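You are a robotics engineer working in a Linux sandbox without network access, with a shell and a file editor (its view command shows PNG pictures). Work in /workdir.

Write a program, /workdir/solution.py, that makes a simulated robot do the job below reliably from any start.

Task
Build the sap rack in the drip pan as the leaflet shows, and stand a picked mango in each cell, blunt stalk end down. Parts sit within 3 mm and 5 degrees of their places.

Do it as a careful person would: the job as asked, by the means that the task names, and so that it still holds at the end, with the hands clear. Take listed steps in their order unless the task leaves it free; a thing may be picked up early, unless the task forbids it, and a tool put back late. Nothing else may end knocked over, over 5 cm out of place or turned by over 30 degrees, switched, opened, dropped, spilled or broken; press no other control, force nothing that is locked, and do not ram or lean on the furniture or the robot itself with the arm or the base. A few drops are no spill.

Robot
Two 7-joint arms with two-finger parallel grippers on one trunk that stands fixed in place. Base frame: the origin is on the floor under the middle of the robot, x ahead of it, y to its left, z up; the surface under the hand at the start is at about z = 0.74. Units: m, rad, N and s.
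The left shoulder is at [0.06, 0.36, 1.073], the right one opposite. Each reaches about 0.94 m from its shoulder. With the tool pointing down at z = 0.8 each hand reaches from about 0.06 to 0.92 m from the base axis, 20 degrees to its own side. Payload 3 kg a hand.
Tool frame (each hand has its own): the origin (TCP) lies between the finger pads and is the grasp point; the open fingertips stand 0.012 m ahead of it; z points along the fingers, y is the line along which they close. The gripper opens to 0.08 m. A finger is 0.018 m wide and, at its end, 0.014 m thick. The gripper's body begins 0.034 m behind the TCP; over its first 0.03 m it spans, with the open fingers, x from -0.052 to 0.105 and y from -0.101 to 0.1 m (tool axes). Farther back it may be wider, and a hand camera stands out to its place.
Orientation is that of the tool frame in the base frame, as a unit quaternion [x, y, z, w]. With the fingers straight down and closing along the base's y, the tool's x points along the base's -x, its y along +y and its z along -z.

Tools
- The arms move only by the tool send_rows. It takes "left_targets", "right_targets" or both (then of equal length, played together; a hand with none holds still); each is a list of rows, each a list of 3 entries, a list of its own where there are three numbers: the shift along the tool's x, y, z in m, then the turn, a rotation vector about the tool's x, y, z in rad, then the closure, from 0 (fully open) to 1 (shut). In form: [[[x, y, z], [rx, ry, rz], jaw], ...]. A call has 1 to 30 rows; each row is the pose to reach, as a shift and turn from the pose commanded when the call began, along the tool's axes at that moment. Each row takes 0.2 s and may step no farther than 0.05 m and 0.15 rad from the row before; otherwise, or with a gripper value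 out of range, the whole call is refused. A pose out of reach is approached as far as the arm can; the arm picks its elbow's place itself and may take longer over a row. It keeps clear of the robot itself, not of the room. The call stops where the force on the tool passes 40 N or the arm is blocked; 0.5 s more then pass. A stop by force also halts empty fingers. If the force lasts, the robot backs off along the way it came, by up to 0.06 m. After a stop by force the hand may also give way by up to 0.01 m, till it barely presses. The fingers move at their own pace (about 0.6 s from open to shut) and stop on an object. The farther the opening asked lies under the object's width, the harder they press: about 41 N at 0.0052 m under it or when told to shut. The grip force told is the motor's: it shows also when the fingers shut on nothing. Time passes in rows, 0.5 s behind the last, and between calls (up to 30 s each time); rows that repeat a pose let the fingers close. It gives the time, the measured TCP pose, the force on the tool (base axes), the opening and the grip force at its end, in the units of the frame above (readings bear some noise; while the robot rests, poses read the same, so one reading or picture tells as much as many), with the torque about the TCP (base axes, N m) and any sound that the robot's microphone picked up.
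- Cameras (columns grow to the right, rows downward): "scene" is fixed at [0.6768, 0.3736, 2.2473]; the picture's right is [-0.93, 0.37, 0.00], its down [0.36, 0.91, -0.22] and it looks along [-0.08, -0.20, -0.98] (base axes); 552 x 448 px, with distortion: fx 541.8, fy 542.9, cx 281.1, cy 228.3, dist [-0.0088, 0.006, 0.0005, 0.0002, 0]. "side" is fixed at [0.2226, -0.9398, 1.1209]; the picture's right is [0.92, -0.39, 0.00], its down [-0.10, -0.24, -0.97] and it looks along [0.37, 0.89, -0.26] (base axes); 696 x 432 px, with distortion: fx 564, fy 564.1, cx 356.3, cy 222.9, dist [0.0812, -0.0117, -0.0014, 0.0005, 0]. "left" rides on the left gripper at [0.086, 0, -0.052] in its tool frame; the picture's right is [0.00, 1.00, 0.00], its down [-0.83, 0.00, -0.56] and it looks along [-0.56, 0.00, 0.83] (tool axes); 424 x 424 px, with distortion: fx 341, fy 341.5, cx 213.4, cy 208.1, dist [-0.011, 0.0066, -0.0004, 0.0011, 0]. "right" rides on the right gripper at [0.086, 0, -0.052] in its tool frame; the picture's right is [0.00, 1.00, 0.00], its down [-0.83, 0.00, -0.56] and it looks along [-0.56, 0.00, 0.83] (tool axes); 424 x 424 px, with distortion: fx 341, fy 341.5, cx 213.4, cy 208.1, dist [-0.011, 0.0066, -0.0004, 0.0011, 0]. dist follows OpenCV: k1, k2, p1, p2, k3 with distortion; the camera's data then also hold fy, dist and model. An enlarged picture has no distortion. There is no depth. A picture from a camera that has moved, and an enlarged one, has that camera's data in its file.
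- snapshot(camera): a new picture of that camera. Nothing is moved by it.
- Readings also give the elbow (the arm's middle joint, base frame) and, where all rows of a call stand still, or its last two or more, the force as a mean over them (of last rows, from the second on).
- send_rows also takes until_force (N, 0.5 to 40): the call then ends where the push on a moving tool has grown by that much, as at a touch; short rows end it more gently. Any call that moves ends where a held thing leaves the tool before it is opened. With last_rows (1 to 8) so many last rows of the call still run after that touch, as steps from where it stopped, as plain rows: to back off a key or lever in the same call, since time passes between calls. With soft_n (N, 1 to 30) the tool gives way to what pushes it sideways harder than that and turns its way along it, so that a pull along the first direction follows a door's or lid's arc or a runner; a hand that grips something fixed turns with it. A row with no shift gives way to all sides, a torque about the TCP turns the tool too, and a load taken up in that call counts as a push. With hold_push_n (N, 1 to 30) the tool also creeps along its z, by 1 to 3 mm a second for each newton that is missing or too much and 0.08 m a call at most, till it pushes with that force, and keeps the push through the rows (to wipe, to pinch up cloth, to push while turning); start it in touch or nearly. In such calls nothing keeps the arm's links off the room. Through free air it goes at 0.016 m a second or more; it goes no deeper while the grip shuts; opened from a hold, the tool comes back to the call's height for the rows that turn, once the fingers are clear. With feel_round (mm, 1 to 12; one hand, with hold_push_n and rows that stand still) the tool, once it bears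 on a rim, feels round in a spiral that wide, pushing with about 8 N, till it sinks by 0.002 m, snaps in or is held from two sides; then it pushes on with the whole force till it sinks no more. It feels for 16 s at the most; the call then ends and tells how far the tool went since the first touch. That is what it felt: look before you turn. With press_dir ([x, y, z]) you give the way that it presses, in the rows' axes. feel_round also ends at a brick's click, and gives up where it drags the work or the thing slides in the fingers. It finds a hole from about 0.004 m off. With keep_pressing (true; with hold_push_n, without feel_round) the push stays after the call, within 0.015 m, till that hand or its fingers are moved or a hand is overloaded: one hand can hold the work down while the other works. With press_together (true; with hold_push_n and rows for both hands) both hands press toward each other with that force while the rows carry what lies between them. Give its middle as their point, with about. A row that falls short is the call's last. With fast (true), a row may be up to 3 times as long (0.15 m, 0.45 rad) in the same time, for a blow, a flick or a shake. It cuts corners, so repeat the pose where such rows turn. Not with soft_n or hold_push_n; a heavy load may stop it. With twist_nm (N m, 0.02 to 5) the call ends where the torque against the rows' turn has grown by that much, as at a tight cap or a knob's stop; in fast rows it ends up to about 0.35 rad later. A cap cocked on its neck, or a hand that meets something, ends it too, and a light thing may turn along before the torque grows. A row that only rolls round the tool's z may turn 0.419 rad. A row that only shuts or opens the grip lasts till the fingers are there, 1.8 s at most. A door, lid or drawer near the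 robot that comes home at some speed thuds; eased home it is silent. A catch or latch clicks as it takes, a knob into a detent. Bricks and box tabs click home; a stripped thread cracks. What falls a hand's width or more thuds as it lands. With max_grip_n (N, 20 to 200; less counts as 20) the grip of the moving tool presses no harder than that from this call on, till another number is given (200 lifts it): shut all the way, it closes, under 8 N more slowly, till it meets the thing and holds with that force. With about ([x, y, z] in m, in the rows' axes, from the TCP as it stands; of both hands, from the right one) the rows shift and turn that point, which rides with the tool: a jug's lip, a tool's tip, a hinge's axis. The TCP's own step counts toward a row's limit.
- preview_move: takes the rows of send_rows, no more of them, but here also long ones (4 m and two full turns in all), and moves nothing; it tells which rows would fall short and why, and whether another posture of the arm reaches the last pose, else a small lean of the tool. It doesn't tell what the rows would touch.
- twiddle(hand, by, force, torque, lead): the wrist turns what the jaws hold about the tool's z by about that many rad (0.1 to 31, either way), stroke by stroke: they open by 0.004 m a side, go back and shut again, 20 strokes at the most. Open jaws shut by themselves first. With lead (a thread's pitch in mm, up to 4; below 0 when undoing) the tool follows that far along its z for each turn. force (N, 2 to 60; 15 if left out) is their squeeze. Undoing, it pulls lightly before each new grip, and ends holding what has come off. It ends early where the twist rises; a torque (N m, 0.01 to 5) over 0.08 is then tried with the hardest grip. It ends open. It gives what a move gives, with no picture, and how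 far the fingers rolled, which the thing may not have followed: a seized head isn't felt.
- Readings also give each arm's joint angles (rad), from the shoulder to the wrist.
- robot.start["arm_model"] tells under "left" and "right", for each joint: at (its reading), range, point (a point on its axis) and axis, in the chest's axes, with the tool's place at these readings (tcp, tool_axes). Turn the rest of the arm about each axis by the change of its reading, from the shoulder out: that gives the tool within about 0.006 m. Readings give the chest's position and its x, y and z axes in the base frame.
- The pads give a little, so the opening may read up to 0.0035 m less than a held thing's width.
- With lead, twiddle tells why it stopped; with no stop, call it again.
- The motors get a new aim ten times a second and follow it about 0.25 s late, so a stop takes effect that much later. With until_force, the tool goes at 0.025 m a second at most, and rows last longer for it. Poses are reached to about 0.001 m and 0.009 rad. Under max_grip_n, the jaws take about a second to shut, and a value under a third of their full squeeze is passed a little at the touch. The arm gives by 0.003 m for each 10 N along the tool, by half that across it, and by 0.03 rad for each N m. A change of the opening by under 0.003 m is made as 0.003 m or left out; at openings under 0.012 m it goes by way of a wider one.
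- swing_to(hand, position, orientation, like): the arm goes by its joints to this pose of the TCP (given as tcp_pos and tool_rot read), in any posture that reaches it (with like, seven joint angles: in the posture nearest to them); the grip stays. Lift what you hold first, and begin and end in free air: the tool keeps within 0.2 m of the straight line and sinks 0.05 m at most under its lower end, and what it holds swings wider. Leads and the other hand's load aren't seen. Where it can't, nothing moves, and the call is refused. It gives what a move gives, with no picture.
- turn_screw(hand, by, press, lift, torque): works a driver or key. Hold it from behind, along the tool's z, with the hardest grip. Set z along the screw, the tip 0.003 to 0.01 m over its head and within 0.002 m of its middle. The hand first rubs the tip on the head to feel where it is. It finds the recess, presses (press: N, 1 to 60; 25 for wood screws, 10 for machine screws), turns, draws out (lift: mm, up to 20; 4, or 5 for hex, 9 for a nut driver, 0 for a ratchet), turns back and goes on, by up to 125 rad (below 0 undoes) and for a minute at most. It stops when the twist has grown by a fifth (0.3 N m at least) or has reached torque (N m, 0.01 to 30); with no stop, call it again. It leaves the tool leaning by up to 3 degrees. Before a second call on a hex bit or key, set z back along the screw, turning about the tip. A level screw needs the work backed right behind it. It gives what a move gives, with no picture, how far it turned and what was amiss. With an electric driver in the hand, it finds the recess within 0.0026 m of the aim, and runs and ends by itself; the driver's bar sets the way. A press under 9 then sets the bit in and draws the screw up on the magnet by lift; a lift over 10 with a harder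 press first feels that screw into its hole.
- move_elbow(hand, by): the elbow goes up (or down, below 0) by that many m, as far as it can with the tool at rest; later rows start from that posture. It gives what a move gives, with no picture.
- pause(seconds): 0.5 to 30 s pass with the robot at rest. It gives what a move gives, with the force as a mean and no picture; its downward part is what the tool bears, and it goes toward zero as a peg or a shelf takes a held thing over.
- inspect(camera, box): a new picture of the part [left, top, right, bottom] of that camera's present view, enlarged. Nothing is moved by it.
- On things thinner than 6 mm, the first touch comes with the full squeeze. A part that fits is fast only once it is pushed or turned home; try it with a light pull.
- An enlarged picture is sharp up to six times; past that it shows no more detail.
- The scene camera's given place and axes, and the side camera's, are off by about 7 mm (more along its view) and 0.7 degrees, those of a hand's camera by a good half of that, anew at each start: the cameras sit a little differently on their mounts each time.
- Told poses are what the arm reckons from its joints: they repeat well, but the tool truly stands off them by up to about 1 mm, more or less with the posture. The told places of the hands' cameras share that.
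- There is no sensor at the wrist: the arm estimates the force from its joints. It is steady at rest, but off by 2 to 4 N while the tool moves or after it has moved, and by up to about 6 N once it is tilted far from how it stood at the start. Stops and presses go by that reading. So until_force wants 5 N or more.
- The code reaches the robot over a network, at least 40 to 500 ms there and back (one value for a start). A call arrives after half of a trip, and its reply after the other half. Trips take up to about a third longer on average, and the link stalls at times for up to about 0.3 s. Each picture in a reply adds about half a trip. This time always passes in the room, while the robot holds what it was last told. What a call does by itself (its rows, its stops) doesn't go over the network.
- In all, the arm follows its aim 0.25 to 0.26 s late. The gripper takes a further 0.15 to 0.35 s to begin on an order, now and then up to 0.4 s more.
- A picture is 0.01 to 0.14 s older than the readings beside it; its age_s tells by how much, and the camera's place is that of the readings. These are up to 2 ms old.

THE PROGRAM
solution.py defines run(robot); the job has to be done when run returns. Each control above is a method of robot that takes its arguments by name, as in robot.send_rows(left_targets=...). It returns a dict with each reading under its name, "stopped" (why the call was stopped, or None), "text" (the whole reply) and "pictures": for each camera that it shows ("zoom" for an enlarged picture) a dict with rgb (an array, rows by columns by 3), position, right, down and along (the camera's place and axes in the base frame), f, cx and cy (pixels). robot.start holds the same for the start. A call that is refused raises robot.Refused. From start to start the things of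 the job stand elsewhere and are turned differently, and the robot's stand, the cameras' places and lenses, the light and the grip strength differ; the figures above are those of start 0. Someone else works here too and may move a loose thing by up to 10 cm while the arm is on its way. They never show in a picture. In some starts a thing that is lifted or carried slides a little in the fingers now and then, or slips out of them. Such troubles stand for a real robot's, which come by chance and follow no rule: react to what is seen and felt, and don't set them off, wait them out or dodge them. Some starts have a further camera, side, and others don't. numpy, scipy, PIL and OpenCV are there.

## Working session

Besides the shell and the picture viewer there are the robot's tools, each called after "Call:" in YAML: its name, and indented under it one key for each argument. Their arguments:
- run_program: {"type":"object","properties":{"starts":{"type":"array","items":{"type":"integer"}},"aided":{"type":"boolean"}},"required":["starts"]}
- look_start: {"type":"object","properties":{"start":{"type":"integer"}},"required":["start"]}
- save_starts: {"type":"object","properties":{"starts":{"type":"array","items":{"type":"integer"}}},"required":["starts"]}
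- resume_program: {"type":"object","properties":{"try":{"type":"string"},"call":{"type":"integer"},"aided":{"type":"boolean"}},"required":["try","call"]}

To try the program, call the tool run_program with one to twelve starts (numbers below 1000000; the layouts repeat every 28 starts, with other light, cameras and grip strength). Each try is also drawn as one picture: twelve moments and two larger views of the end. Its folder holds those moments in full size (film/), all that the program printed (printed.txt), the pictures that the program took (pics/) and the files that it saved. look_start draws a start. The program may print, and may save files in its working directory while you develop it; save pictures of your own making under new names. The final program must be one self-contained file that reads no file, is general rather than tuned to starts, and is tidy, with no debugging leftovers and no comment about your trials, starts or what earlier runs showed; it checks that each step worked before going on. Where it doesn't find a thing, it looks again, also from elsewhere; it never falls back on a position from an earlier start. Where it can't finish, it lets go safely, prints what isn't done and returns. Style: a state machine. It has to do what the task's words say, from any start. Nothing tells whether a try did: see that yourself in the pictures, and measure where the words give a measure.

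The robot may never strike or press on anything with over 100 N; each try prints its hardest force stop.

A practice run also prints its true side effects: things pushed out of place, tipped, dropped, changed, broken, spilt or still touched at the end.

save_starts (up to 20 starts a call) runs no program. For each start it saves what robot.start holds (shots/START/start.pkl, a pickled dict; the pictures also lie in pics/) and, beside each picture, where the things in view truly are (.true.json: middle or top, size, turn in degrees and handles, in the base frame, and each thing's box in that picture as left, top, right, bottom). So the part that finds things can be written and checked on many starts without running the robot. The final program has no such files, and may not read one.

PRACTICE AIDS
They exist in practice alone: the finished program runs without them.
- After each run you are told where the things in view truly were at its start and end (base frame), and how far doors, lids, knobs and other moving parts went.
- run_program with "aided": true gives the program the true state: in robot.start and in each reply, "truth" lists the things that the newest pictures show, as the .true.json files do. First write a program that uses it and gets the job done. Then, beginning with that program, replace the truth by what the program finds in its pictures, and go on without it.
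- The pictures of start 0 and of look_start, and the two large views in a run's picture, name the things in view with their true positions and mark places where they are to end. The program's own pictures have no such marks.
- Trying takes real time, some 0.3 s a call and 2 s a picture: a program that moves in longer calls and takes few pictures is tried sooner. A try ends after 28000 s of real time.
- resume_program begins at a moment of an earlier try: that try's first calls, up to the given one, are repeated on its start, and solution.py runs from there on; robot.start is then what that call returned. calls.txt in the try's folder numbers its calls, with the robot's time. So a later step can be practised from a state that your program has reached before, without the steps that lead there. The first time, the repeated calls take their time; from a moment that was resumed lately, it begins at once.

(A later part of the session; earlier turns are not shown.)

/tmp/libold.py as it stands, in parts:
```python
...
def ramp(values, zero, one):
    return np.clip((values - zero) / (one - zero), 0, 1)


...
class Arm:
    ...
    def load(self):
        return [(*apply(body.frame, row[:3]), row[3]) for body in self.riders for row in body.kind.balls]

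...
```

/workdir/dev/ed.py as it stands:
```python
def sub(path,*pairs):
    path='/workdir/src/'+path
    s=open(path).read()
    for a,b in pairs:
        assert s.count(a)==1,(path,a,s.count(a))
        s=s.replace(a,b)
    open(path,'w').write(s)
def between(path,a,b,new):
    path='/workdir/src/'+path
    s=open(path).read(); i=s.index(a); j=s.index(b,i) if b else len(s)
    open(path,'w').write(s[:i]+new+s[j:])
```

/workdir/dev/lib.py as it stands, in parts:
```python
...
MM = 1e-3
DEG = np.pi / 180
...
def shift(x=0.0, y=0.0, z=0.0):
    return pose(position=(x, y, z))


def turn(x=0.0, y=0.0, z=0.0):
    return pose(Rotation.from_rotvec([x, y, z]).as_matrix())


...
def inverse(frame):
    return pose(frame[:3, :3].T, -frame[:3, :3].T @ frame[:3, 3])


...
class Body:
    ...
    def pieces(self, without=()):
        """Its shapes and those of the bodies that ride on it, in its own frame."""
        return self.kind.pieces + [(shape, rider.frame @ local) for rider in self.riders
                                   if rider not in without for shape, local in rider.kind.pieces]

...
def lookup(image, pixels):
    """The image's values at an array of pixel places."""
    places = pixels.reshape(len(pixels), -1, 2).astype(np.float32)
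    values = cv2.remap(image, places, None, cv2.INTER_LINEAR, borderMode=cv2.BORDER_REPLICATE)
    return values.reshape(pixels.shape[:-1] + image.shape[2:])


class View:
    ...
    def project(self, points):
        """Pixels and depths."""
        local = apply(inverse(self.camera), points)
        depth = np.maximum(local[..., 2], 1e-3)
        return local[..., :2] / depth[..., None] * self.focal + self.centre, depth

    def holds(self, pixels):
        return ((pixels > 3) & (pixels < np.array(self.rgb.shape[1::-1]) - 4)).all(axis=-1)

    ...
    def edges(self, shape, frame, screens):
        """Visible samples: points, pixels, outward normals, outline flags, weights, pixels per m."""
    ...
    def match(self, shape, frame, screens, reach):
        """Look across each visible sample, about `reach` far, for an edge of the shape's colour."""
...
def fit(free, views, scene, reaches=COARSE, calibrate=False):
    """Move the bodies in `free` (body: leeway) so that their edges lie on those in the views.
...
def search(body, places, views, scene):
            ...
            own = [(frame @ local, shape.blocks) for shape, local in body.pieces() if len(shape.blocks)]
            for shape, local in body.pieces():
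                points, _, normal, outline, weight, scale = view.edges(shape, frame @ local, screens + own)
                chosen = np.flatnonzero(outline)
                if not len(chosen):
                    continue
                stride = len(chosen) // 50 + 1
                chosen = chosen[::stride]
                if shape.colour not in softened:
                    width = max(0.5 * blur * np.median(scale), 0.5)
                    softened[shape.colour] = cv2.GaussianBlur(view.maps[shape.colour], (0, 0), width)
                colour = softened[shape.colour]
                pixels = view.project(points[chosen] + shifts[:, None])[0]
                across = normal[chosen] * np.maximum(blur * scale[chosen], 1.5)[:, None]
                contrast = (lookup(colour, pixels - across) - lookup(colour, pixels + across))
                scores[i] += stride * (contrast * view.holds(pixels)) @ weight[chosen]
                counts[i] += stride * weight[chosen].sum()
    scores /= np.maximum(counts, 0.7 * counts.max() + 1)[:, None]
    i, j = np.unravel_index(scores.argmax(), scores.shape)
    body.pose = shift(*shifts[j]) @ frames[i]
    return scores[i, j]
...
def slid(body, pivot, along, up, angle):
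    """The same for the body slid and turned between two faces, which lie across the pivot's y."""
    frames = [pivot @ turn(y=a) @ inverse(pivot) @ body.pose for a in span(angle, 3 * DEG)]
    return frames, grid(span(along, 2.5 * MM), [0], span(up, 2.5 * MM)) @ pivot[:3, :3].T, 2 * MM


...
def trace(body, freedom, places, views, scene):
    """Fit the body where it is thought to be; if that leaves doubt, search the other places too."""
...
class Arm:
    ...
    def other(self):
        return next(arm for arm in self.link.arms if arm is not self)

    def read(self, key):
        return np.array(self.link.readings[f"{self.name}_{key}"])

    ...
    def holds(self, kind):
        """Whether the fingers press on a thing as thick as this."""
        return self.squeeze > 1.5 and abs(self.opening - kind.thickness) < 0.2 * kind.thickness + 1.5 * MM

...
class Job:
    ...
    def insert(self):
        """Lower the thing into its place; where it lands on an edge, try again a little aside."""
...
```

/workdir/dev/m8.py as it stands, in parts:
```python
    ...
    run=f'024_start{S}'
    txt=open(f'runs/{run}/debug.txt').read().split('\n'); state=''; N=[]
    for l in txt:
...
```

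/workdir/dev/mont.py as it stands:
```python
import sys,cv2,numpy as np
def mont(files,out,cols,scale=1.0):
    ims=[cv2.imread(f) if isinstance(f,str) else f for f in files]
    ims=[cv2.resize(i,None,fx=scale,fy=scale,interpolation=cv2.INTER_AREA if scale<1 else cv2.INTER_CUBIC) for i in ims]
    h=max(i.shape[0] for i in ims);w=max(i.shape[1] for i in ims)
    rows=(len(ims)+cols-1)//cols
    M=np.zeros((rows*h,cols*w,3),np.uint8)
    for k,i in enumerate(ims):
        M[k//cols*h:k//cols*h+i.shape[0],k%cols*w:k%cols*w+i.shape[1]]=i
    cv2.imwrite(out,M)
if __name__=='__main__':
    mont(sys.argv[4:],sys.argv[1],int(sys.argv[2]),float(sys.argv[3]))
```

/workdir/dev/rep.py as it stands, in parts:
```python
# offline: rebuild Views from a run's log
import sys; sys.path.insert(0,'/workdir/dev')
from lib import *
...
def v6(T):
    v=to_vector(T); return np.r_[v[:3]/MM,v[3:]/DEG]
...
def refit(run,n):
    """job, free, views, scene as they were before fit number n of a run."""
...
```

View /tmp/a.png

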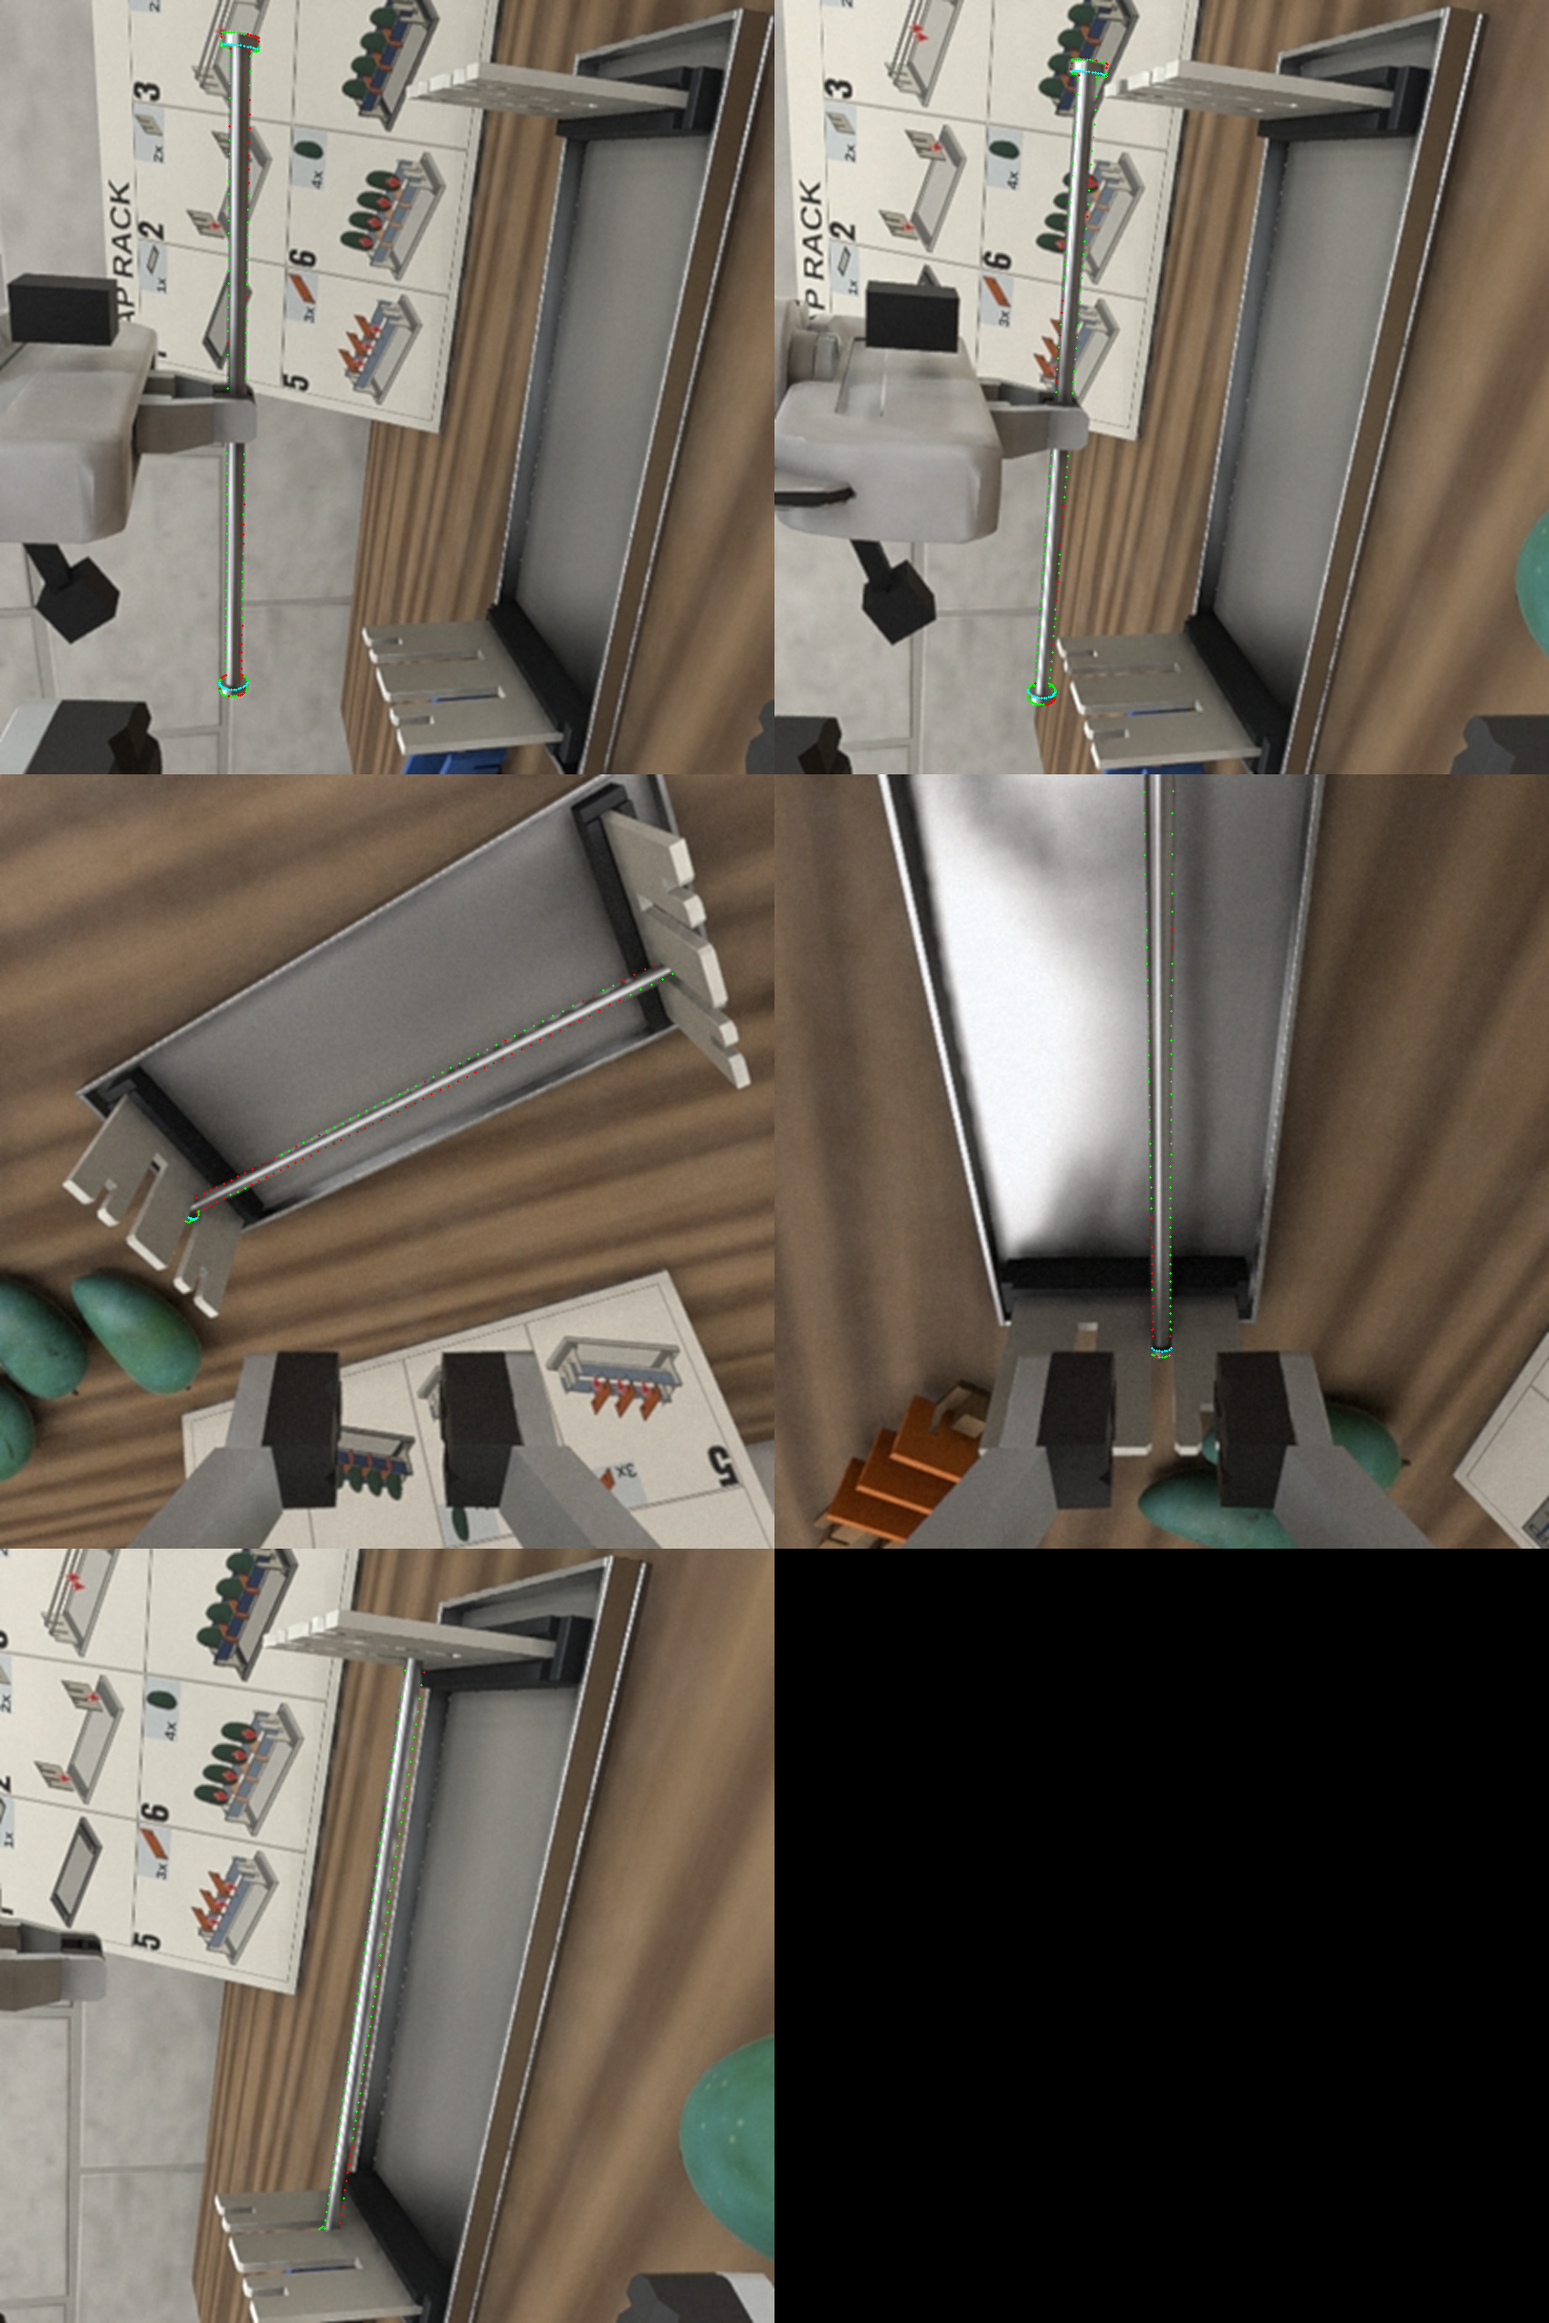

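```bash
cd /workdir; grep -n -E "plan |SETBACK|stopped|REFUSED|== (grasp|approach)| at \[.*F " runs/026_start6/debug.txt | cut -c1-210 | head -30; echo; grep -n -B12 -A14 "slipped" runs/026_start16/debug.txt | cut -c1-200 | grep -v "fit[0-9]* \(drip\|plate st\|rail r\|leaf\)" | head -70
```

```text
2:[2] left at [ 426.6  289.1 1052.3] F [ 1.2 -1.2  1.4] w 0.08 g 0.0
4:[12] right at [ 299.9 -580.1 1180. ] F [ 0.1 -0.1  0.8] w 0.08 g 0.1
24:[34] left at [780.4 421.8 990.7] F [-0.4 -1.8  1.5] w 0.08 g 0.0
75:[40] plan left mango seat None cost 8.7 lean 33 x -13 camx 0.7 az 119 [ 1.01  0.62  0.08  1.68 -0.73  1.33 -0.67]
76:[40] == approach cpu 25s real 91s
77:[41] left at [ 571.7    6.1 1037.6] F [ 1.5 -2.4  1.9] w 0.074 g 0.0
82:[46] == grasp cpu 26s real 94s
83:[50] left at [878.2  78.9 767.6] F [ 0.1 -1.6  1. ] w 0.074 g 0.0
84:[51] left at [877.9  79.3 764. ] F [ 0.7 -3.1  0.2] w 0.074 g 0.0
85:[52] left at [877.4  77.6 764.4] F [ 0.8 -1.6  0.1] w 0.074 g 0.0
86:[52] SETBACK the left hand did not get to its goal: it fell short
88:[53] left at [877.3  78.9 893.3] F [ 0.  -1.6  0.6] w 0.074 g 0.0
90:[54] left at [877.3  78.7 893.5] F [ 0.  -1.6  0.7] w 0.08 g 0.0
91:[65] right at [ 299.8 -580.1 1180. ] F [0.  2.2 0.2] w 0.08 g 0.0
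99:[73] left at [ 299.8  580.1 1180.2] F [ 1.  -1.9  0.7] w 0.08 g 0.1
152:[78] plan left mango seat None cost 11.3 lean 18 x -16 camx 0.9 az 119 [ 0.91  0.58  0.12  1.69 -0.53  1.26 -1.3 ]
153:[78] == approach cpu 36s real 122s
154:[79] left at [ 565.     7.2 1038.4] F [ 1.6 -1.5  0.2] w 0.064 g 0.1
159:[84] == grasp cpu 36s real 125s
160:[88] left at [881.6  81.4 768.5] F [ 0.1 -0.9  3. ] w 0.0638 g 0.1
161:[89] left at [881.5  81.5 768.4] F [ 1.  -0.9  3.7] w 0.0635 g 0.0
162:[90] left at [881.4  81.3 768.5] F [-2.   1.3  7.2] w 0.064 g 0.1
163:[90] SETBACK the left hand did not get to its goal: it fell short
165:[91] left at [882.9  79.8 895.6] F [ 0.3 -2.  -0.7] w 0.064 g 0.1
167:[92] left at [883.   80.1 894.9] F [ 0.1 -2.2  0.3] w 0.08 g 0.1
168:[103] right at [ 300.2 -580.  1180.2] F [0.2 0.  0.5] w 0.08 g 0.1
176:[113] left at [ 300.3  580.1 1180. ] F [ 1.8 -2.2  0.4] w 0.08 g 0.0
231:[118] plan left mango seat None cost 11.2 lean 18 x 0 camx -0.9 az 119 [ 1.09  0.58 -0.12  1.7  -0.41  1.21  1.75]
232:[118] == approach cpu 50s real 157s
233:[119] left at [ 571.4    6.5 1037.9] F [1.5 0.2 0.4] w 0.068 g 0.1

257-[276] plan right cell divider seat 0 cost 0.3 lean 0 x 0 camx -1.0 az 0 [ 0.46  0.25  0.12  2.03 -0.04  0.86  0.43]
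258-[276] == approach cpu 50s real 233s
259-[278] right at [ 300.2 -579.8 1180. ] F [-0.8  0.2 -0.6] w 0.0147 g 0.0
261-[281] fit144 cell divider share 1.00 moved [-0.51 -0.17 -0.02 -0.24  0.03  0.02] at [ 573.67 -223.68  749.12] -7.3
263-[283] fit146 cell divider share 1.00 moved [-0.07  0.05  0.    0.07 -0.03  0.09] at [ 574.11 -223.87  748.41] -7.3
264-[283] == grasp cpu 50s real 237s
265-[287] right at [ 573.3 -224.3  776.1] F [-0.2  1.1 -1.8] w 0.0147 g 0.0
266-[291] right at [ 574.1 -223.7  776.2] F [ 0.3  1.1 -1.4] w 0.0046 g 27.0
267-[292] right at [ 574.2 -223.6  801.8] F [-1.  -0.7 -2.1] w 0.0046 g 26.8
268-[293] == carry cpu 50s real 240s
269:[293] SETBACK the cell divider has slipped out of the fingers
270-[293] == recover cpu 50s real 240s
271-[294] NOTE lost send_rows thud
272:[294] SETBACK a thing has slipped out of the fingers
273-[294] == recover cpu 50s real 240s
274-[295] right at [ 573.9 -225.   907.4] F [ 1.4 -0.2 -1.7] w 0.0101 g 0.0
275-[296] right at [ 573.5 -225.5  980.1] F [ 0.   0.1 -0.8] w 0.0101 g 0.1
276-[296] == survey cpu 50s real 241s
277-[298] left at [ 299.7  579.9 1179.9] F [ 0.2  0.2 -2.6] w 0.08 g 0.0
278-[308] right at [ 300.1 -580.4 1179.9] F [-1.3  0.4 -2.2] w 0.0796 g 0.1
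279-[316] == take_stock cpu 51s real 249s
285-[318] left at [ 300.1  580.  1179.9] F [-0.9  0.5 -1.2] w 0.08 g 0.0
--
547-[585] right at [ 716.3 -145.6  761.5] F [-2.3  1.7 -0.3] w 0.05 g 10.2
548-[586] right at [ 716.6 -145.1  786.5] F [-2.6  1.4 -3.2] w 0.05 g 10.4
549-[587] == carry cpu 102s real 459s
550-[593] left at [ 300.3  580.2 1179.9] F [-0.4  0.3  0.7] w 0.08 g 0.0
552-[596] fit276 mango share 0.79 moved [ 0.17 -0.53 -0.22 -2.34 -0.01  0.59] at [560.02 -75.75 972.91] -12.9
553-[596] == insert cpu 103s real 467s
555-[599] fit278 mango share 0.68 moved [-0.4   0.09 -0.07 -1.63 -0.53 -0.24] at [562.93 -75.68 913.71] -100.8
556-[599] fit279 mango share 0.67 moved [ 0.02  0.06 -0.01 -0.86 -0.09 -0.04] at [562.99 -75.65 913.69] -101.3
557-[599] fit280 mango share 0.65 moved [-0.43  0.16 -0.77 -1.47  2.49 -0.14] at [562.97 -75.74 913.71] -105.2
558-[603] NOTE lost send_rows [563. -77. 881.] 
559:[603] SETBACK a thing has slipped out of the fingers
560-[603] == recover cpu 104s real 474s
561-[604] right at [562.6 -76.8 979.8] F [ 0.1  1.7 -2.7] w 0.0462 g 0.0
562-[604] == survey cpu 104s real 476s
563-[607] left at [ 703.    72.6 1103.2] F [-0.2 -0.3 -1.4] w 0.08 g 0.0
564-[618] right at [ 299.8 -579.8 1179.8] F [-1.8  1.2 -2.3] w 0.08 g 0.1
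565-[626] == take_stock cpu 105s real 486s
570-[628] left at [ 299.9  580.3 1179.8] F [-0.4  0.7  0.9] w 0.08 g 0.0
```

```bash
cd /workdir; python3 - <<'EOF'
import pickle,numpy as np
st,log=pickle.load(open('runs/026_start16/log.pkl','rb'))
for i in (292,293,294,295):
    c,k,r=log[i-1]; print(i,c,len(k.get('right_targets',[])),r['time'],r['right_tcp_pos'],r['right_gripper_width'],r['right_grip_force'],r['right_force'],r['stopped'],r['text'][-130:].replace('\n',' '))
st,log=pickle.load(open('runs/026_start6/log.pkl','rb'))
for i in (48,49,50,51,52,87,88,89,90):
    c,k,r=log[i-1]; t=k.get('left_targets'); print(i,c,t and len(t),t and np.round(t[-1][0],4),t and np.round(t[-1][1],3),r['left_tcp_pos'],r['left_force'],r['left_joint angles'],r['stopped'])
print(log[49][2]['text'][:700])
print(st['arm_model']['left']['range'])
EOF
grep -E "SETBACK|plan " runs/026_start6/debug.txt | cut -c1-170 | head -24
```

```text
292 send_rows 6 402.1 [0.5742, -0.2236, 0.8018] 0.0046 26.8 [-1.0, -0.7, -2.1] None  of: [2.443, -4.712] chest position: [-0.0, -0.0001, 1.073] chest axes: [[1.0, 0.0, -0.0001], [0.0, 1.0, 0.0], [0.0001, 0.0, 1.0]]
293 send_rows 5 403.7 [0.5736, -0.2248, 0.906] 0.0048 0.1 [1.0, 1.8, -1.4] None [1.745, -4.189] chest position: [0.0001, 0.0, 1.073] chest axes: [[1.0, 0.0, -0.0002], [0.0, 1.0, -0.0001], [0.0002, 0.0001, 1.0]]
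294 send_rows 8 404.1 [0.5738, -0.225, 0.9075] 0.0 21.2 [1.2, -0.1, -1.7] stopped in row 1 (right hand): the held thing left the tool; the commanded pose is now the measured one 01, 0.0, 1.0]] heard: thud stopped in row 1 (right hand): the held thing left the tool; the commanded pose is now the measured one
295 send_rows 2 405.3 [0.5739, -0.225, 0.9074] 0.0101 0.0 [1.4, -0.2, -1.7] None 's z of: [1.745, -4.189] chest position: [-0.0001, -0.0001, 1.073] chest axes: [[1.0, 0.0, 0.0], [0.0, 1.0, 0.0], [0.0, 0.0, 1.0]]
48 send_rows 1 [0.0001 0.     0.0001] [-0.003  0.001 -0.007] [0.8804, 0.077, 0.8023] [-0.3, -3.1, 0.5] [0.18, 1.395, 0.194, 0.674, 0.696, 0.747, 1.737] None
49 send_rows 1 [-0.0006  0.0001  0.0002] [ 0.001 -0.001 -0.002] [0.8799, 0.0766, 0.8007] [0.1, -3.7, 1.2] [0.18, 1.389, 0.195, 0.684, 0.7, 0.737, 1.737] None
50 send_rows 8 [-0.0276 -0.0019  0.0274] [-0.003 -0.     0.004] [0.8782, 0.0789, 0.7676] [0.1, -1.6, 1.0] [0.168, 1.588, 0.325, 0.426, 0.499, 0.787, 1.812] None
51 send_rows 2 [-0.0024 -0.0013  0.0058] [-0.002  0.     0.001] [0.8779, 0.0793, 0.764] [0.7, -3.1, 0.2] [0.124, 1.588, 0.466, 0.466, 0.347, 0.752, 1.826] None
52 send_rows 1 [ 0.0005 -0.0013  0.0036] [-0.002 -0.002 -0.   ] [0.8774, 0.0776, 0.7644] [0.8, -1.6, 0.1] [0.063, 1.583, 0.632, 0.539, 0.136, 0.71, 1.876] None
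87 send_rows 1 [-0.0003 -0.0005 -0.0004] [-0.003  0.001  0.001] [0.8845, 0.0801, 0.8068] [1.3, -2.3, 1.9] [0.218, 1.368, 0.164, 0.686, 0.358, 0.691, 1.515] None
88 send_rows 9 [-0.0175  0.0135  0.0336] [ 0.    -0.001 -0.007] [0.8816, 0.0814, 0.7685] [0.1, -0.9, 3.0] [0.218, 1.564, 0.234, 0.429, 0.253, 0.754, 1.559] None
89 send_rows 1 [ 0.0001 -0.0016  0.0029] [ 0.003 -0.002  0.002] [0.8815, 0.0815, 0.7684] [1.0, -0.9, 3.7] [0.215, 1.546, 0.234, 0.463, 0.257, 0.74, 1.555] None
90 send_rows 1 [ 0.0002 -0.0017  0.0029] [ 0.004 -0.003  0.003] [0.8814, 0.0813, 0.7685] [-2.0, 1.3, 7.2] [0.206, 1.546, 0.267, 0.466, 0.209, 0.737, 1.566] None
time: 93.9
left_tcp_pos: [0.8782, 0.0789, 0.7676]
left_tool_rot: [0.782, -0.495, 0.311, 0.219]
left_force: [0.1, -1.6, 1.0]
left_wrist_torque: [0.35, 0.19, 0.13]
left_gripper_width: 0.074
left_grip_force: 0.0
left_joint angles: [0.168, 1.588, 0.325, 0.426, 0.499, 0.787, 1.812]
left_elbow: [0.366, 0.2811, 0.989]
left hand out of reach, approached as far as the arm can: row 8 (row 8: the arm is stretched; short by 0.006 m and 0.0 rad)
right_tcp_pos: [0.3001, -0.5799, 1.1798]
right_tool_rot: [-0.001, 1.0, 0.001, -0.002]
right_force: [1.3, 0.0, 1.2]
right_wrist_torque: [-0.24, 0.16, -0.02]
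right_gripper_width: 0.08
right_grip_force: 0.1
right_joint angles: [-0.536, -0.756, -0.15, 2.459, -0.103, 
[[-2.86234, 2.86234], [-1.72788, 1.72788], [-2.86234, 2.86234], [0.10472, 3.03687], [-2.86234, 2.86234], [-0.57596, 3.12414], [-3.64774, 2.07694]]
[40] plan left mango seat None cost 8.7 lean 33 x -13 camx 0.7 az 119 [ 1.01  0.62  0.08  1.68 -0.73  1.33 -0.67]
[52] SETBACK the left hand did not get to its goal: it fell short
[78] plan left mango seat None cost 11.3 lean 18 x -16 camx 0.9 az 119 [ 0.91  0.58  0.12  1.69 -0.53  1.26 -1.3 ]
[90] SETBACK the left hand did not get to its goal: it fell short
[118] plan left mango seat None cost 11.2 lean 18 x 0 camx -0.9 az 119 [ 1.09  0.58 -0.12  1.7  -0.41  1.21  1.75]
[131] SETBACK the left hand did not get to its goal: it fell short
[159] plan left mango seat None cost 12.8 lean 33 x -13 camx 0.7 az 119 [ 1.01  0.62  0.08  1.68 -0.73  1.33 -0.67]
[171] SETBACK the left hand did not get to its goal: it fell short
[197] plan right end plate seat 0 cost 0.5 lean 0 x 0 camx -1.0 az 0 [ 0.45  0.95  0.05  0.9  -0.04  1.3  -0.67]
[264] SETBACK the end plate does not go into its place
[286] plan right end plate seat 1 cost 0.2 lean 0 x 1 camx -1.0 az 0 [ 0.66  0.41  0.17  1.81 -0.09  0.92 -0.29]
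[309] plan right mango seat None cost 1.0 lean -20 x -16 camx -0.9 az -95 [-0.09  0.85 -0.02  1.21  0.04  1.33  0.05]
[315] plan right mango seat None cost 1.5 lean -20 x -16 camx 0.9 az -146 [-0.19  0.14  0.03  2.38  0.27  0.78 -2.46]
[321] plan left mango seat None cost 12.8 lean 33 x -15 camx 0.8 az 119 [ 1.01  0.63  0.08  1.66 -0.74  1.36 -0.94]
[336] SETBACK the left hand did not get to its goal: it fell short
[364] plan left mango seat None cost 13.1 lean 18 x 0 camx 0.9 az 119 [ 0.89  0.58  0.11  1.69 -0.54  1.26 -1.32]
[376] SETBACK the left hand did not get to its goal: it fell short
[402] plan left mango seat None cost 14.0 lean 36 x -16 camx 0.8 az -61 [ 1.01  0.58  0.08  1.76 -0.83  1.25 -1.02]
[407] plan right end plate seat 0 cost 1.9 lean 12 x 0 camx -1.0 az 0 [ 0.39  0.79  0.1   1.22  0.08  0.98 -0.76]
[444] plan left bearer rod seat 0 cost 0.3 lean 0 x 0 camx -1.0 az -90 [ 0.4   0.47  0.08  1.83 -0.04  0.84  0.09]
[482] plan left bearer rod seat 0 cost 0.4 lean 0 x 0 camx -1.0 az -90 [ 0.4   0.47  0.08  1.83 -0.05  0.84  0.09]
[504] plan left bearer rod seat 0 cost 0.2 lean 1 x 9 camx -1.0 az -90 [ 0.4   0.5   0.07  1.8  -0.05  0.83  0.09]
[511] plan left bearer rod seat 0 cost 0.2 lean 1 x 4 camx -1.0 az -90 [ 0.4   0.49  0.07  1.83 -0.05  0.82  0.09]
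[541] plan left bearer rod seat 0 cost 0.4 lean 0 x 0 camx -1.0 az -90 [ 0.4   0.47  0.08  1.83 -0.05  0.84  0.09]
```

```bash
cd /workdir; ls runs/*/fits.pkl | wc -l; cd dev; python3 - <<'EOF'
from ed import *
sub('c_vision.py',
('''                if shape.colour not in softened:
                    width = max(0.5 * blur * np.median(scale), 0.5)
                    softened[shape.colour] = cv2.GaussianBlur(view.maps[shape.colour], (0, 0), width)
                colour = softened[shape.colour]
''','''                if shape.colour not in softened:
                    width = max(0.5 * blur * np.median(scale), 0.5)
                    softened[shape.colour] = cv2.GaussianBlur(view.maps[shape.colour], (0, 0), width)
                colour = softened[shape.colour]
'''))
EOF
cat > m12.py <<'EOF'
# rod in hand: recovery from perturbed priors
import sys; sys.path.insert(0,'/workdir/dev')
from rep import *
import lib, glob, re, time
rng=np.random.default_rng(0)
def search2(body, places, views, scene):
    frames, shifts, blur = places
    others = [other for other in scene if other is not body and other.base is not body]
    scores = np.zeros((len(frames), len(shifts))); counts = np.zeros(len(frames))
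    for view in views:
        screens, soft = view.screens(others), None
        for i, frame in enumerate(frames):
            shape=body.kind.pieces[0][0]
            points, _, normal, outline, weight, scale = view.edges(shape, frame, screens + [(frame,shape.blocks)])
            chosen = np.flatnonzero(outline)
            if not len(chosen): continue
            if soft is None: soft=cv2.GaussianBlur(np.dstack([view.rgb,80*view.maps['steel']]),(0,0),max(0.4*blur*np.median(scale),0.5))
            pixels = view.project(points[chosen] + shifts[:, None])[0]
            across = normal[chosen] * np.maximum(0.6*blur * scale[chosen], 1.2)[:, None]
            d=np.linalg.norm(lookup(soft, pixels - across) - lookup(soft, pixels + across),axis=-1)
            c=d/(d+40)*lookup(soft[...,3].copy(),pixels-across)/80
            scores[i] += (c * view.holds(pixels)) @ weight[chosen]; counts[i] += weight[chosen].sum()
    scores /= np.maximum(counts, 0.7 * counts.max() + 1)[:, None]
    i, j = np.unravel_index(scores.argmax(), scores.shape)
    body.pose = shift(*shifts[j]) @ frames[i]
    return scores[i,j]
res=[]
for run in sys.argv[1:]:
    L=open(f'runs/{run}/debug.txt').read().split('\n'); state=''; ns=[]; last=None
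    for l in L:
        if '== ' in l: state=l.split()[2]
        m=re.match(r'\[(\d+)\] fit(\d+) bearer rod',l)
        if m and state in('carry','insert') and m[1]!=last: ns.append(int(m[2])); last=m[1]
    for n in ns[:2]:
        job,free,views,B=refit(run,n); (b,fr),=free.items(); arm=b.base; sc=[x for x in B if x is not b and x.base is not arm]
        s0=fit(free,views,sc)[b]; true=b.frame; out=[]
        for k in range(3):
            pert=shift(rng.uniform(-12,12)*MM,0,rng.uniform(-5,5)*MM)@turn(y=rng.uniform(-8,8)*DEG); o=[]
            for f in (search,search2):
                b.frame=true@pert
                f(b,slid(b,arm.pose,15*MM,10*MM,12*DEG),views,sc); s=fit({b:fr},views,sc)[b]; e=v6(inverse(true)@b.frame)
                o.append(f'{e[0]:.0f},{e[2]:.0f},{e[4]:.0f}:{s:.2f}'); res.append(abs(e[[0,2,4]]).max()<1.5)
            out.append('|'.join(o))
        print(run,n,f'{s0:.2f}',*out)
print(np.reshape(res,(-1,2)).mean(0))
EOF
cd ..; time python3 dev/m12.py 026_start{2,6,8,10,11,13,16}
```

```text
19
026_start2 193 0.57 0,4,1:0.47|5,3,-1:0.55 -4,4,0:0.42|1,5,1:0.45 11,2,-2:0.48|7,0,1:0.52
026_start2 197 0.60 4,0,0:0.67|4,3,1:0.39 4,0,0:0.72|4,0,0:0.72 4,0,-0:0.73|4,0,-0:0.73
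026_start6 427 0.51 4,-2,1:0.56|3,-2,1:0.54 1,-3,2:0.47|4,-2,2:0.50 -10,-6,5:0.32|4,-2,2:0.51
026_start6 431 0.57 0,-1,1:0.54|0,-1,1:0.54 0,-2,1:0.71|-0,0,-0:0.57 -0,-0,0:0.57|-0,-0,0:0.57
026_start8 102 0.75 10,-4,16:0.18|0,-1,0:0.71 -12,-8,0:0.41|-1,4,0:0.67 5,-10,-1:0.26|0,1,-2:0.47
026_start8 106 0.79 -0,0,-0:0.71|-0,2,1:0.55 -24,11,-1:0.22|0,2,1:0.55 2,2,-1:0.45|-4,2,2:0.54
026_start10 88 0.70 -0,1,-0:0.57|0,3,-1:0.55 6,2,-1:0.39|4,3,-1:0.54 -0,2,-1:0.47|-0,-0,-0:0.71
026_start10 92 0.56 -0,0,-0:0.62|-0,0,-0:0.62 0,2,1:0.39|0,2,1:0.39 0,3,1:0.42|0,3,1:0.42
026_start11 100 0.53 -4,2,-1:0.52|0,2,-1:0.62 11,3,2:0.32|-0,1,-1:0.66 11,-0,1:0.42|0,-0,1:0.46
026_start11 104 0.68 -0,2,-1:0.57|0,2,1:0.61 -0,1,0:0.57|0,1,0:0.57 4,1,0:0.48|0,1,0:0.57
026_start13 94 0.62 6,1,-2:0.40|-0,3,-1:0.57 14,1,1:0.46|-0,3,-1:0.55 -14,4,-0:0.48|1,4,0:0.39
026_start13 98 0.73 -0,2,-1:0.46|0,3,1:0.41 -0,0,-0:0.73|-0,3,-1:0.57 0,1,1:0.52|0,1,1:0.53
026_start16 96 0.77 3,-3,14:0.23|-1,2,-1:0.51 -3,4,1:0.52|1,2,1:0.60 8,6,18:0.21|4,-2,1:0.52
026_start16 98 0.72 -24,-7,-10:0.30|0,2,2:0.44 -1,9,-5:0.38|1,1,1:0.69 14,-13,-1:0.31|0,2,1:0.62
[0.19 0.29]
real	0m7.605s
user	0m6.958s
sys	0m0.632s
```

```bash
cd /workdir; cat > dev/m13.py <<'EOF'
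# difference pictures of the watcher: hover vs entry vs seated
import sys; sys.path.insert(0,'/workdir/dev')
from rep import *
import re
def rodfits(run):
    L=open(f'runs/{run}/debug.txt').read().split('\n'); state=''; ns=[]; last=None
    for l in L:
        if '== ' in l: state=l.split()[2]
        m=re.match(r'\[(\d+)\] fit(\d+) bearer rod',l)
        if m and state in('carry','insert','check') and m[1]!=last: ns.append((state,int(m[2]))); last=m[1]
    return ns
def warp(back,v):
    h,w=v.rgb.shape[:2]; px=np.stack(np.meshgrid(np.arange(w),np.arange(h)),-1).astype(float)
    return lookup(back.rgb,(px-v.centre)/v.focal*back.focal+back.centre)
if __name__=='__main__':
    rows=[]
    for run in sys.argv[1:]:
        ns=rodfits(run)[:3]; vs=[refit(run,n)[2][-1] for s,n in ns]
        ims=[vs[1].picture['rgb'][...,::-1]]
        for v in vs[1:]:
            d=np.linalg.norm(v.rgb-warp(vs[0],v),axis=2); ims.append(np.dstack([np.clip(d*5,0,255).astype(np.uint8)]*3))
        rows.append(np.hstack(ims)); print(run,ns,[round(v.focal) for v in vs])
    cv2.imwrite('/tmp/a.png',np.vstack(rows))
EOF
python3 dev/m13.py 026_start2 026_start6 026_start8 026_start13
```

```text
026_start2 [('carry', 193), ('insert', 197), ('check', 201)] [402, 421, 442]
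026_start6 [('carry', 427), ('insert', 431), ('check', 435)] [400, 418, 438]
026_start8 [('carry', 102), ('insert', 106), ('check', 108)] [439, 446, 453]
026_start13 [('carry', 94), ('insert', 98), ('check', 102)] [404, 423, 443]
```

View /tmp/a.png

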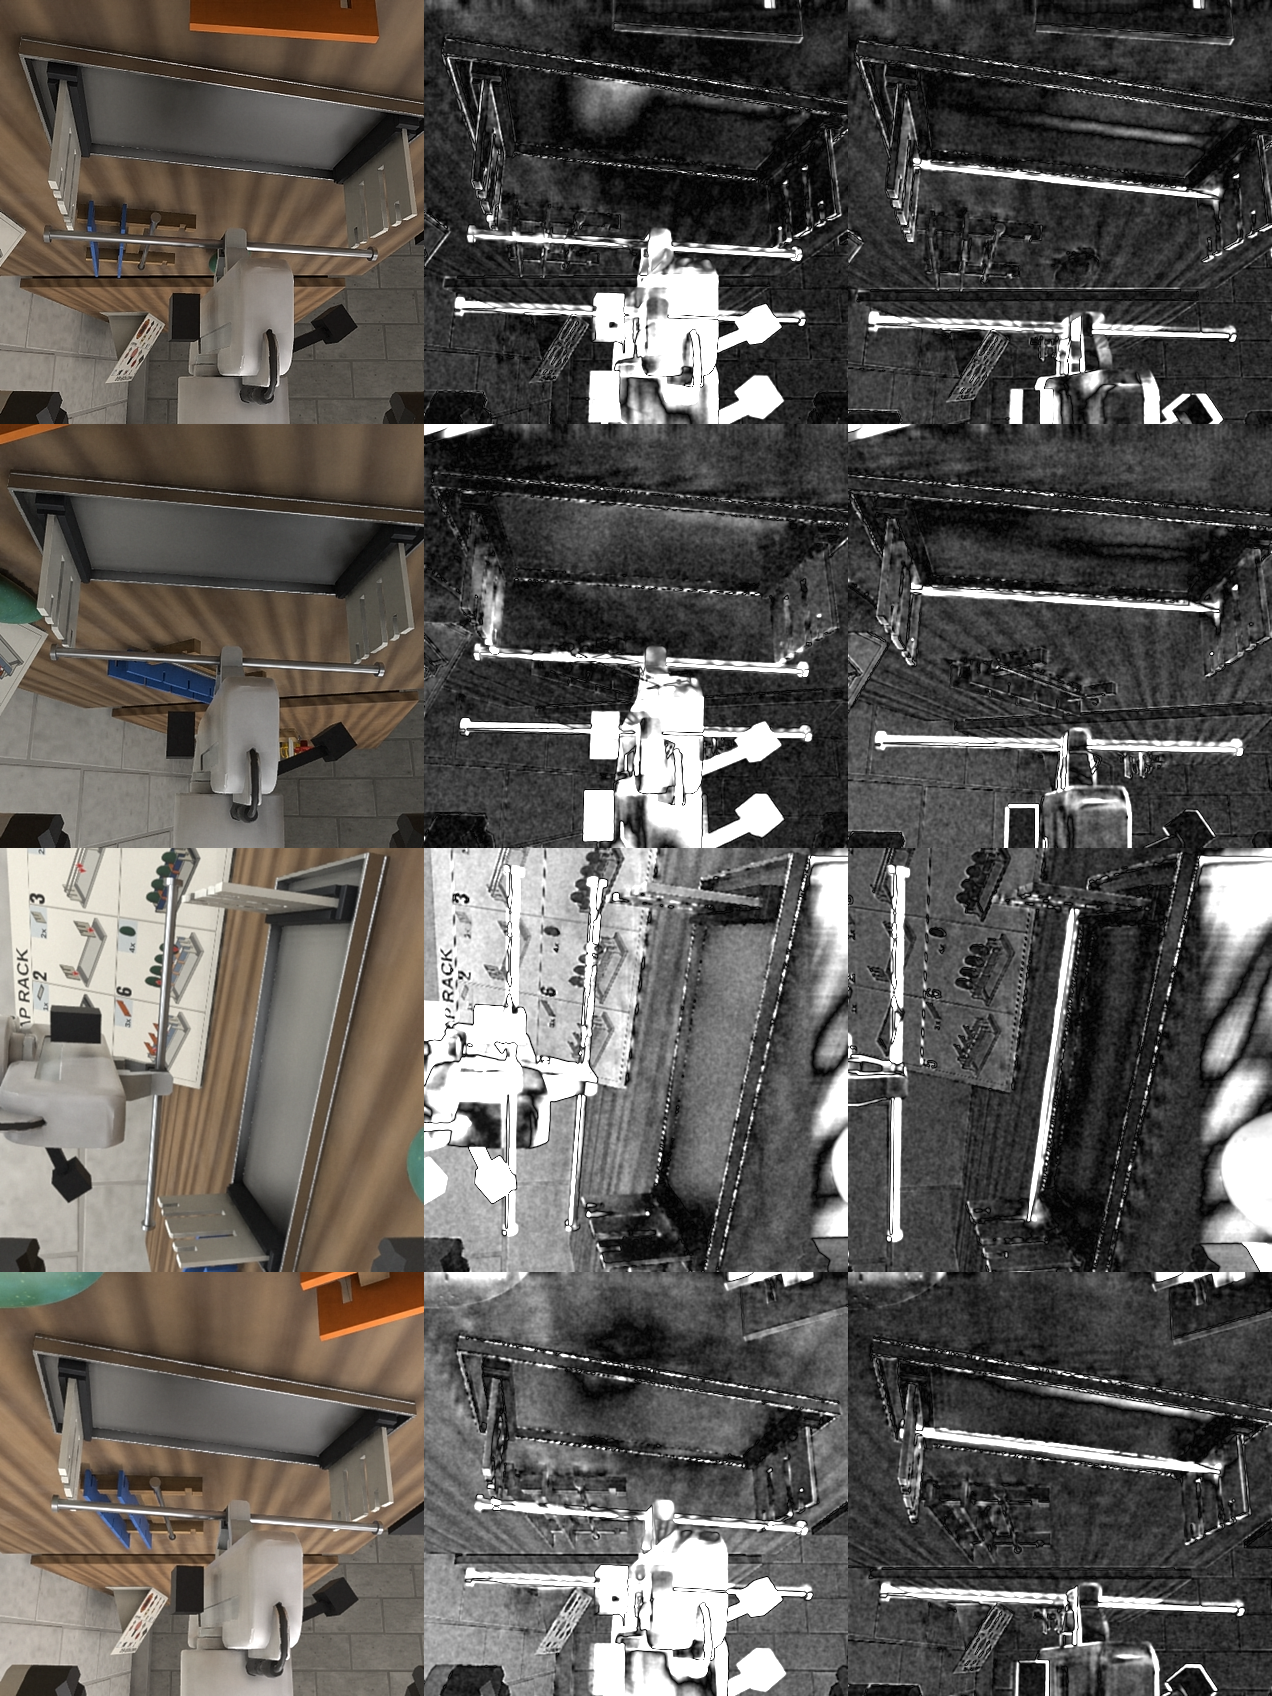

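```bash
cd /workdir; cat > dev/m14.py <<'EOF'
import sys; sys.path.insert(0,'/workdir/dev')
from m13 import *
from copy import copy
rng=np.random.default_rng(0)
LO,HI=float(sys.argv[1]),float(sys.argv[2])
def change(v,back):
    old=warp(back,v); gain=np.median((v.rgb+8)/(old+8),axis=(0,1))
    d=np.linalg.norm(v.rgb-old*gain,axis=2)
    n=copy(v); m=ramp(d,LO,HI).astype(np.float32); n.maps={'steel':m}; n.rgb=np.zeros_like(v.rgb); return n
res=[];ims=[]
for run in sys.argv[3:]:
    N=rodfits(run); 
    for k in [k for k in range(len(N)-1) if N[k][0]=='carry' and N[k+1][0]=='insert'][:2]:
        back=refit(run,N[k][1])[2][-1]; prior=list(refit(run,N[k][1])[1])[0].frame
        job,free,views,B=refit(run,N[k+1][1]); (b,fr),=free.items(); arm=b.base; sc=[x for x in B if x is not b and x.base is not arm]
        views=[change(views[-1],back)]; b.frame=prior
        s0=fit(free,views,sc)[b]; true=b.frame; out=[]; e0=v6(inverse(prior)@true)
        for k in range(4):
            b.frame=true@shift(rng.uniform(-12,12)*MM,0,rng.uniform(-5,5)*MM)@turn(y=rng.uniform(-8,8)*DEG)
            s=trace(b,fr,slid(b,arm.pose,15*MM,10*MM,12*DEG),views,sc); e=v6(inverse(true)@b.frame)
            out.append(f'{e[0]:.0f},{e[2]:.0f},{e[4]:.0f}:{s:.2f}'); res.append(abs(e[[0,2,4]]).max()<1.2)
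        print(run[4:],f'{s0:.2f}',e0[[0,2,4]].round(1),*out)
print(np.mean(res))
EOF
time python3 dev/m14.py 10 40 026_start{2,6,8,10,11,13,16}; python3 dev/m14.py 10 70 026_start{2,6,8,10,11,13,16} | tail -1;  python3 dev/m14.py 8 25 026_start{2,6,8,10,11,13,16} | tail -1
```

```text
start2 0.51 [0.6 0.8 0.1] 6,2,-0:0.57 6,0,0:0.86 6,1,0:0.87 6,0,0:0.90
start2 0.57 [ 1.3  0.1 -0.2] 4,0,0:0.89 4,0,0:0.89 4,0,0:0.87 4,0,-0:0.90
start6 0.87 [ 2.6 -1.1  0.4] 0,-0,-0:0.87 0,-0,0:0.87 0,-0,0:0.86 0,-0,0:0.87
start6 0.66 [ 0.1 -1.3  0.6] 0,-1,0:0.89 0,-1,0:0.87 0,-1,0:0.82 0,-1,0:0.80
start8 0.78 [ 0.2 -1.  -0. ] -0,-1,0:0.74 -0,-0,-0:0.75 -1,-1,0:0.76 -0,0,-0:0.72
start8 0.77 [-2.5 -0.8 -1. ] -0,-0,-0:0.73 -0,0,-0:0.74 -0,-0,0:0.74 -1,-0,0:0.76
start10 0.94 [ 0.3 -0.   0.1] 0,-0,0:0.94 -0,0,-0:0.93 0,0,0:0.94 0,-0,-0:0.94
start10 0.92 [ 1.5  0.7 -0.1] 0,0,0:0.92 0,-0,0:0.92 0,0,0:0.93 0,0,0:0.93
start11 0.84 [-0.4 -0.4  0.6] -0,-0,-0:0.79 -0,0,-0:0.81 -0,0,-0:0.82 0,-0,0:0.85
start11 0.80 [-0.2 -0.1 -0.1] -0,0,-0:0.74 0,-0,0:0.82 0,0,0:0.81 -0,1,-0:0.73
start13 0.85 [1.5 0.9 0.4] 0,0,0:0.82 0,1,-0:0.78 0,0,0:0.85 0,0,0:0.85
start13 0.87 [1.4 0.2 0.2] 0,0,0:0.91 0,0,0:0.92 0,-0,0:0.91 0,0,0:0.92
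start16 0.65 [-0.  -0.2  0.3] 1,-0,-0:0.60 1,-0,-0:0.59 0,-0,-0:0.58 -0,-0,0:0.62
start16 0.80 [ 1.3 -1.   0.2] 0,-0,-0:0.79 0,0,-0:0.79 0,-0,0:0.77 0,-0,-0:0.83
0.8392857142857143
0.6428571428571429
0.8571428571428571
real	0m8.446s
user	0m8.143s
sys	0m0.481s
```

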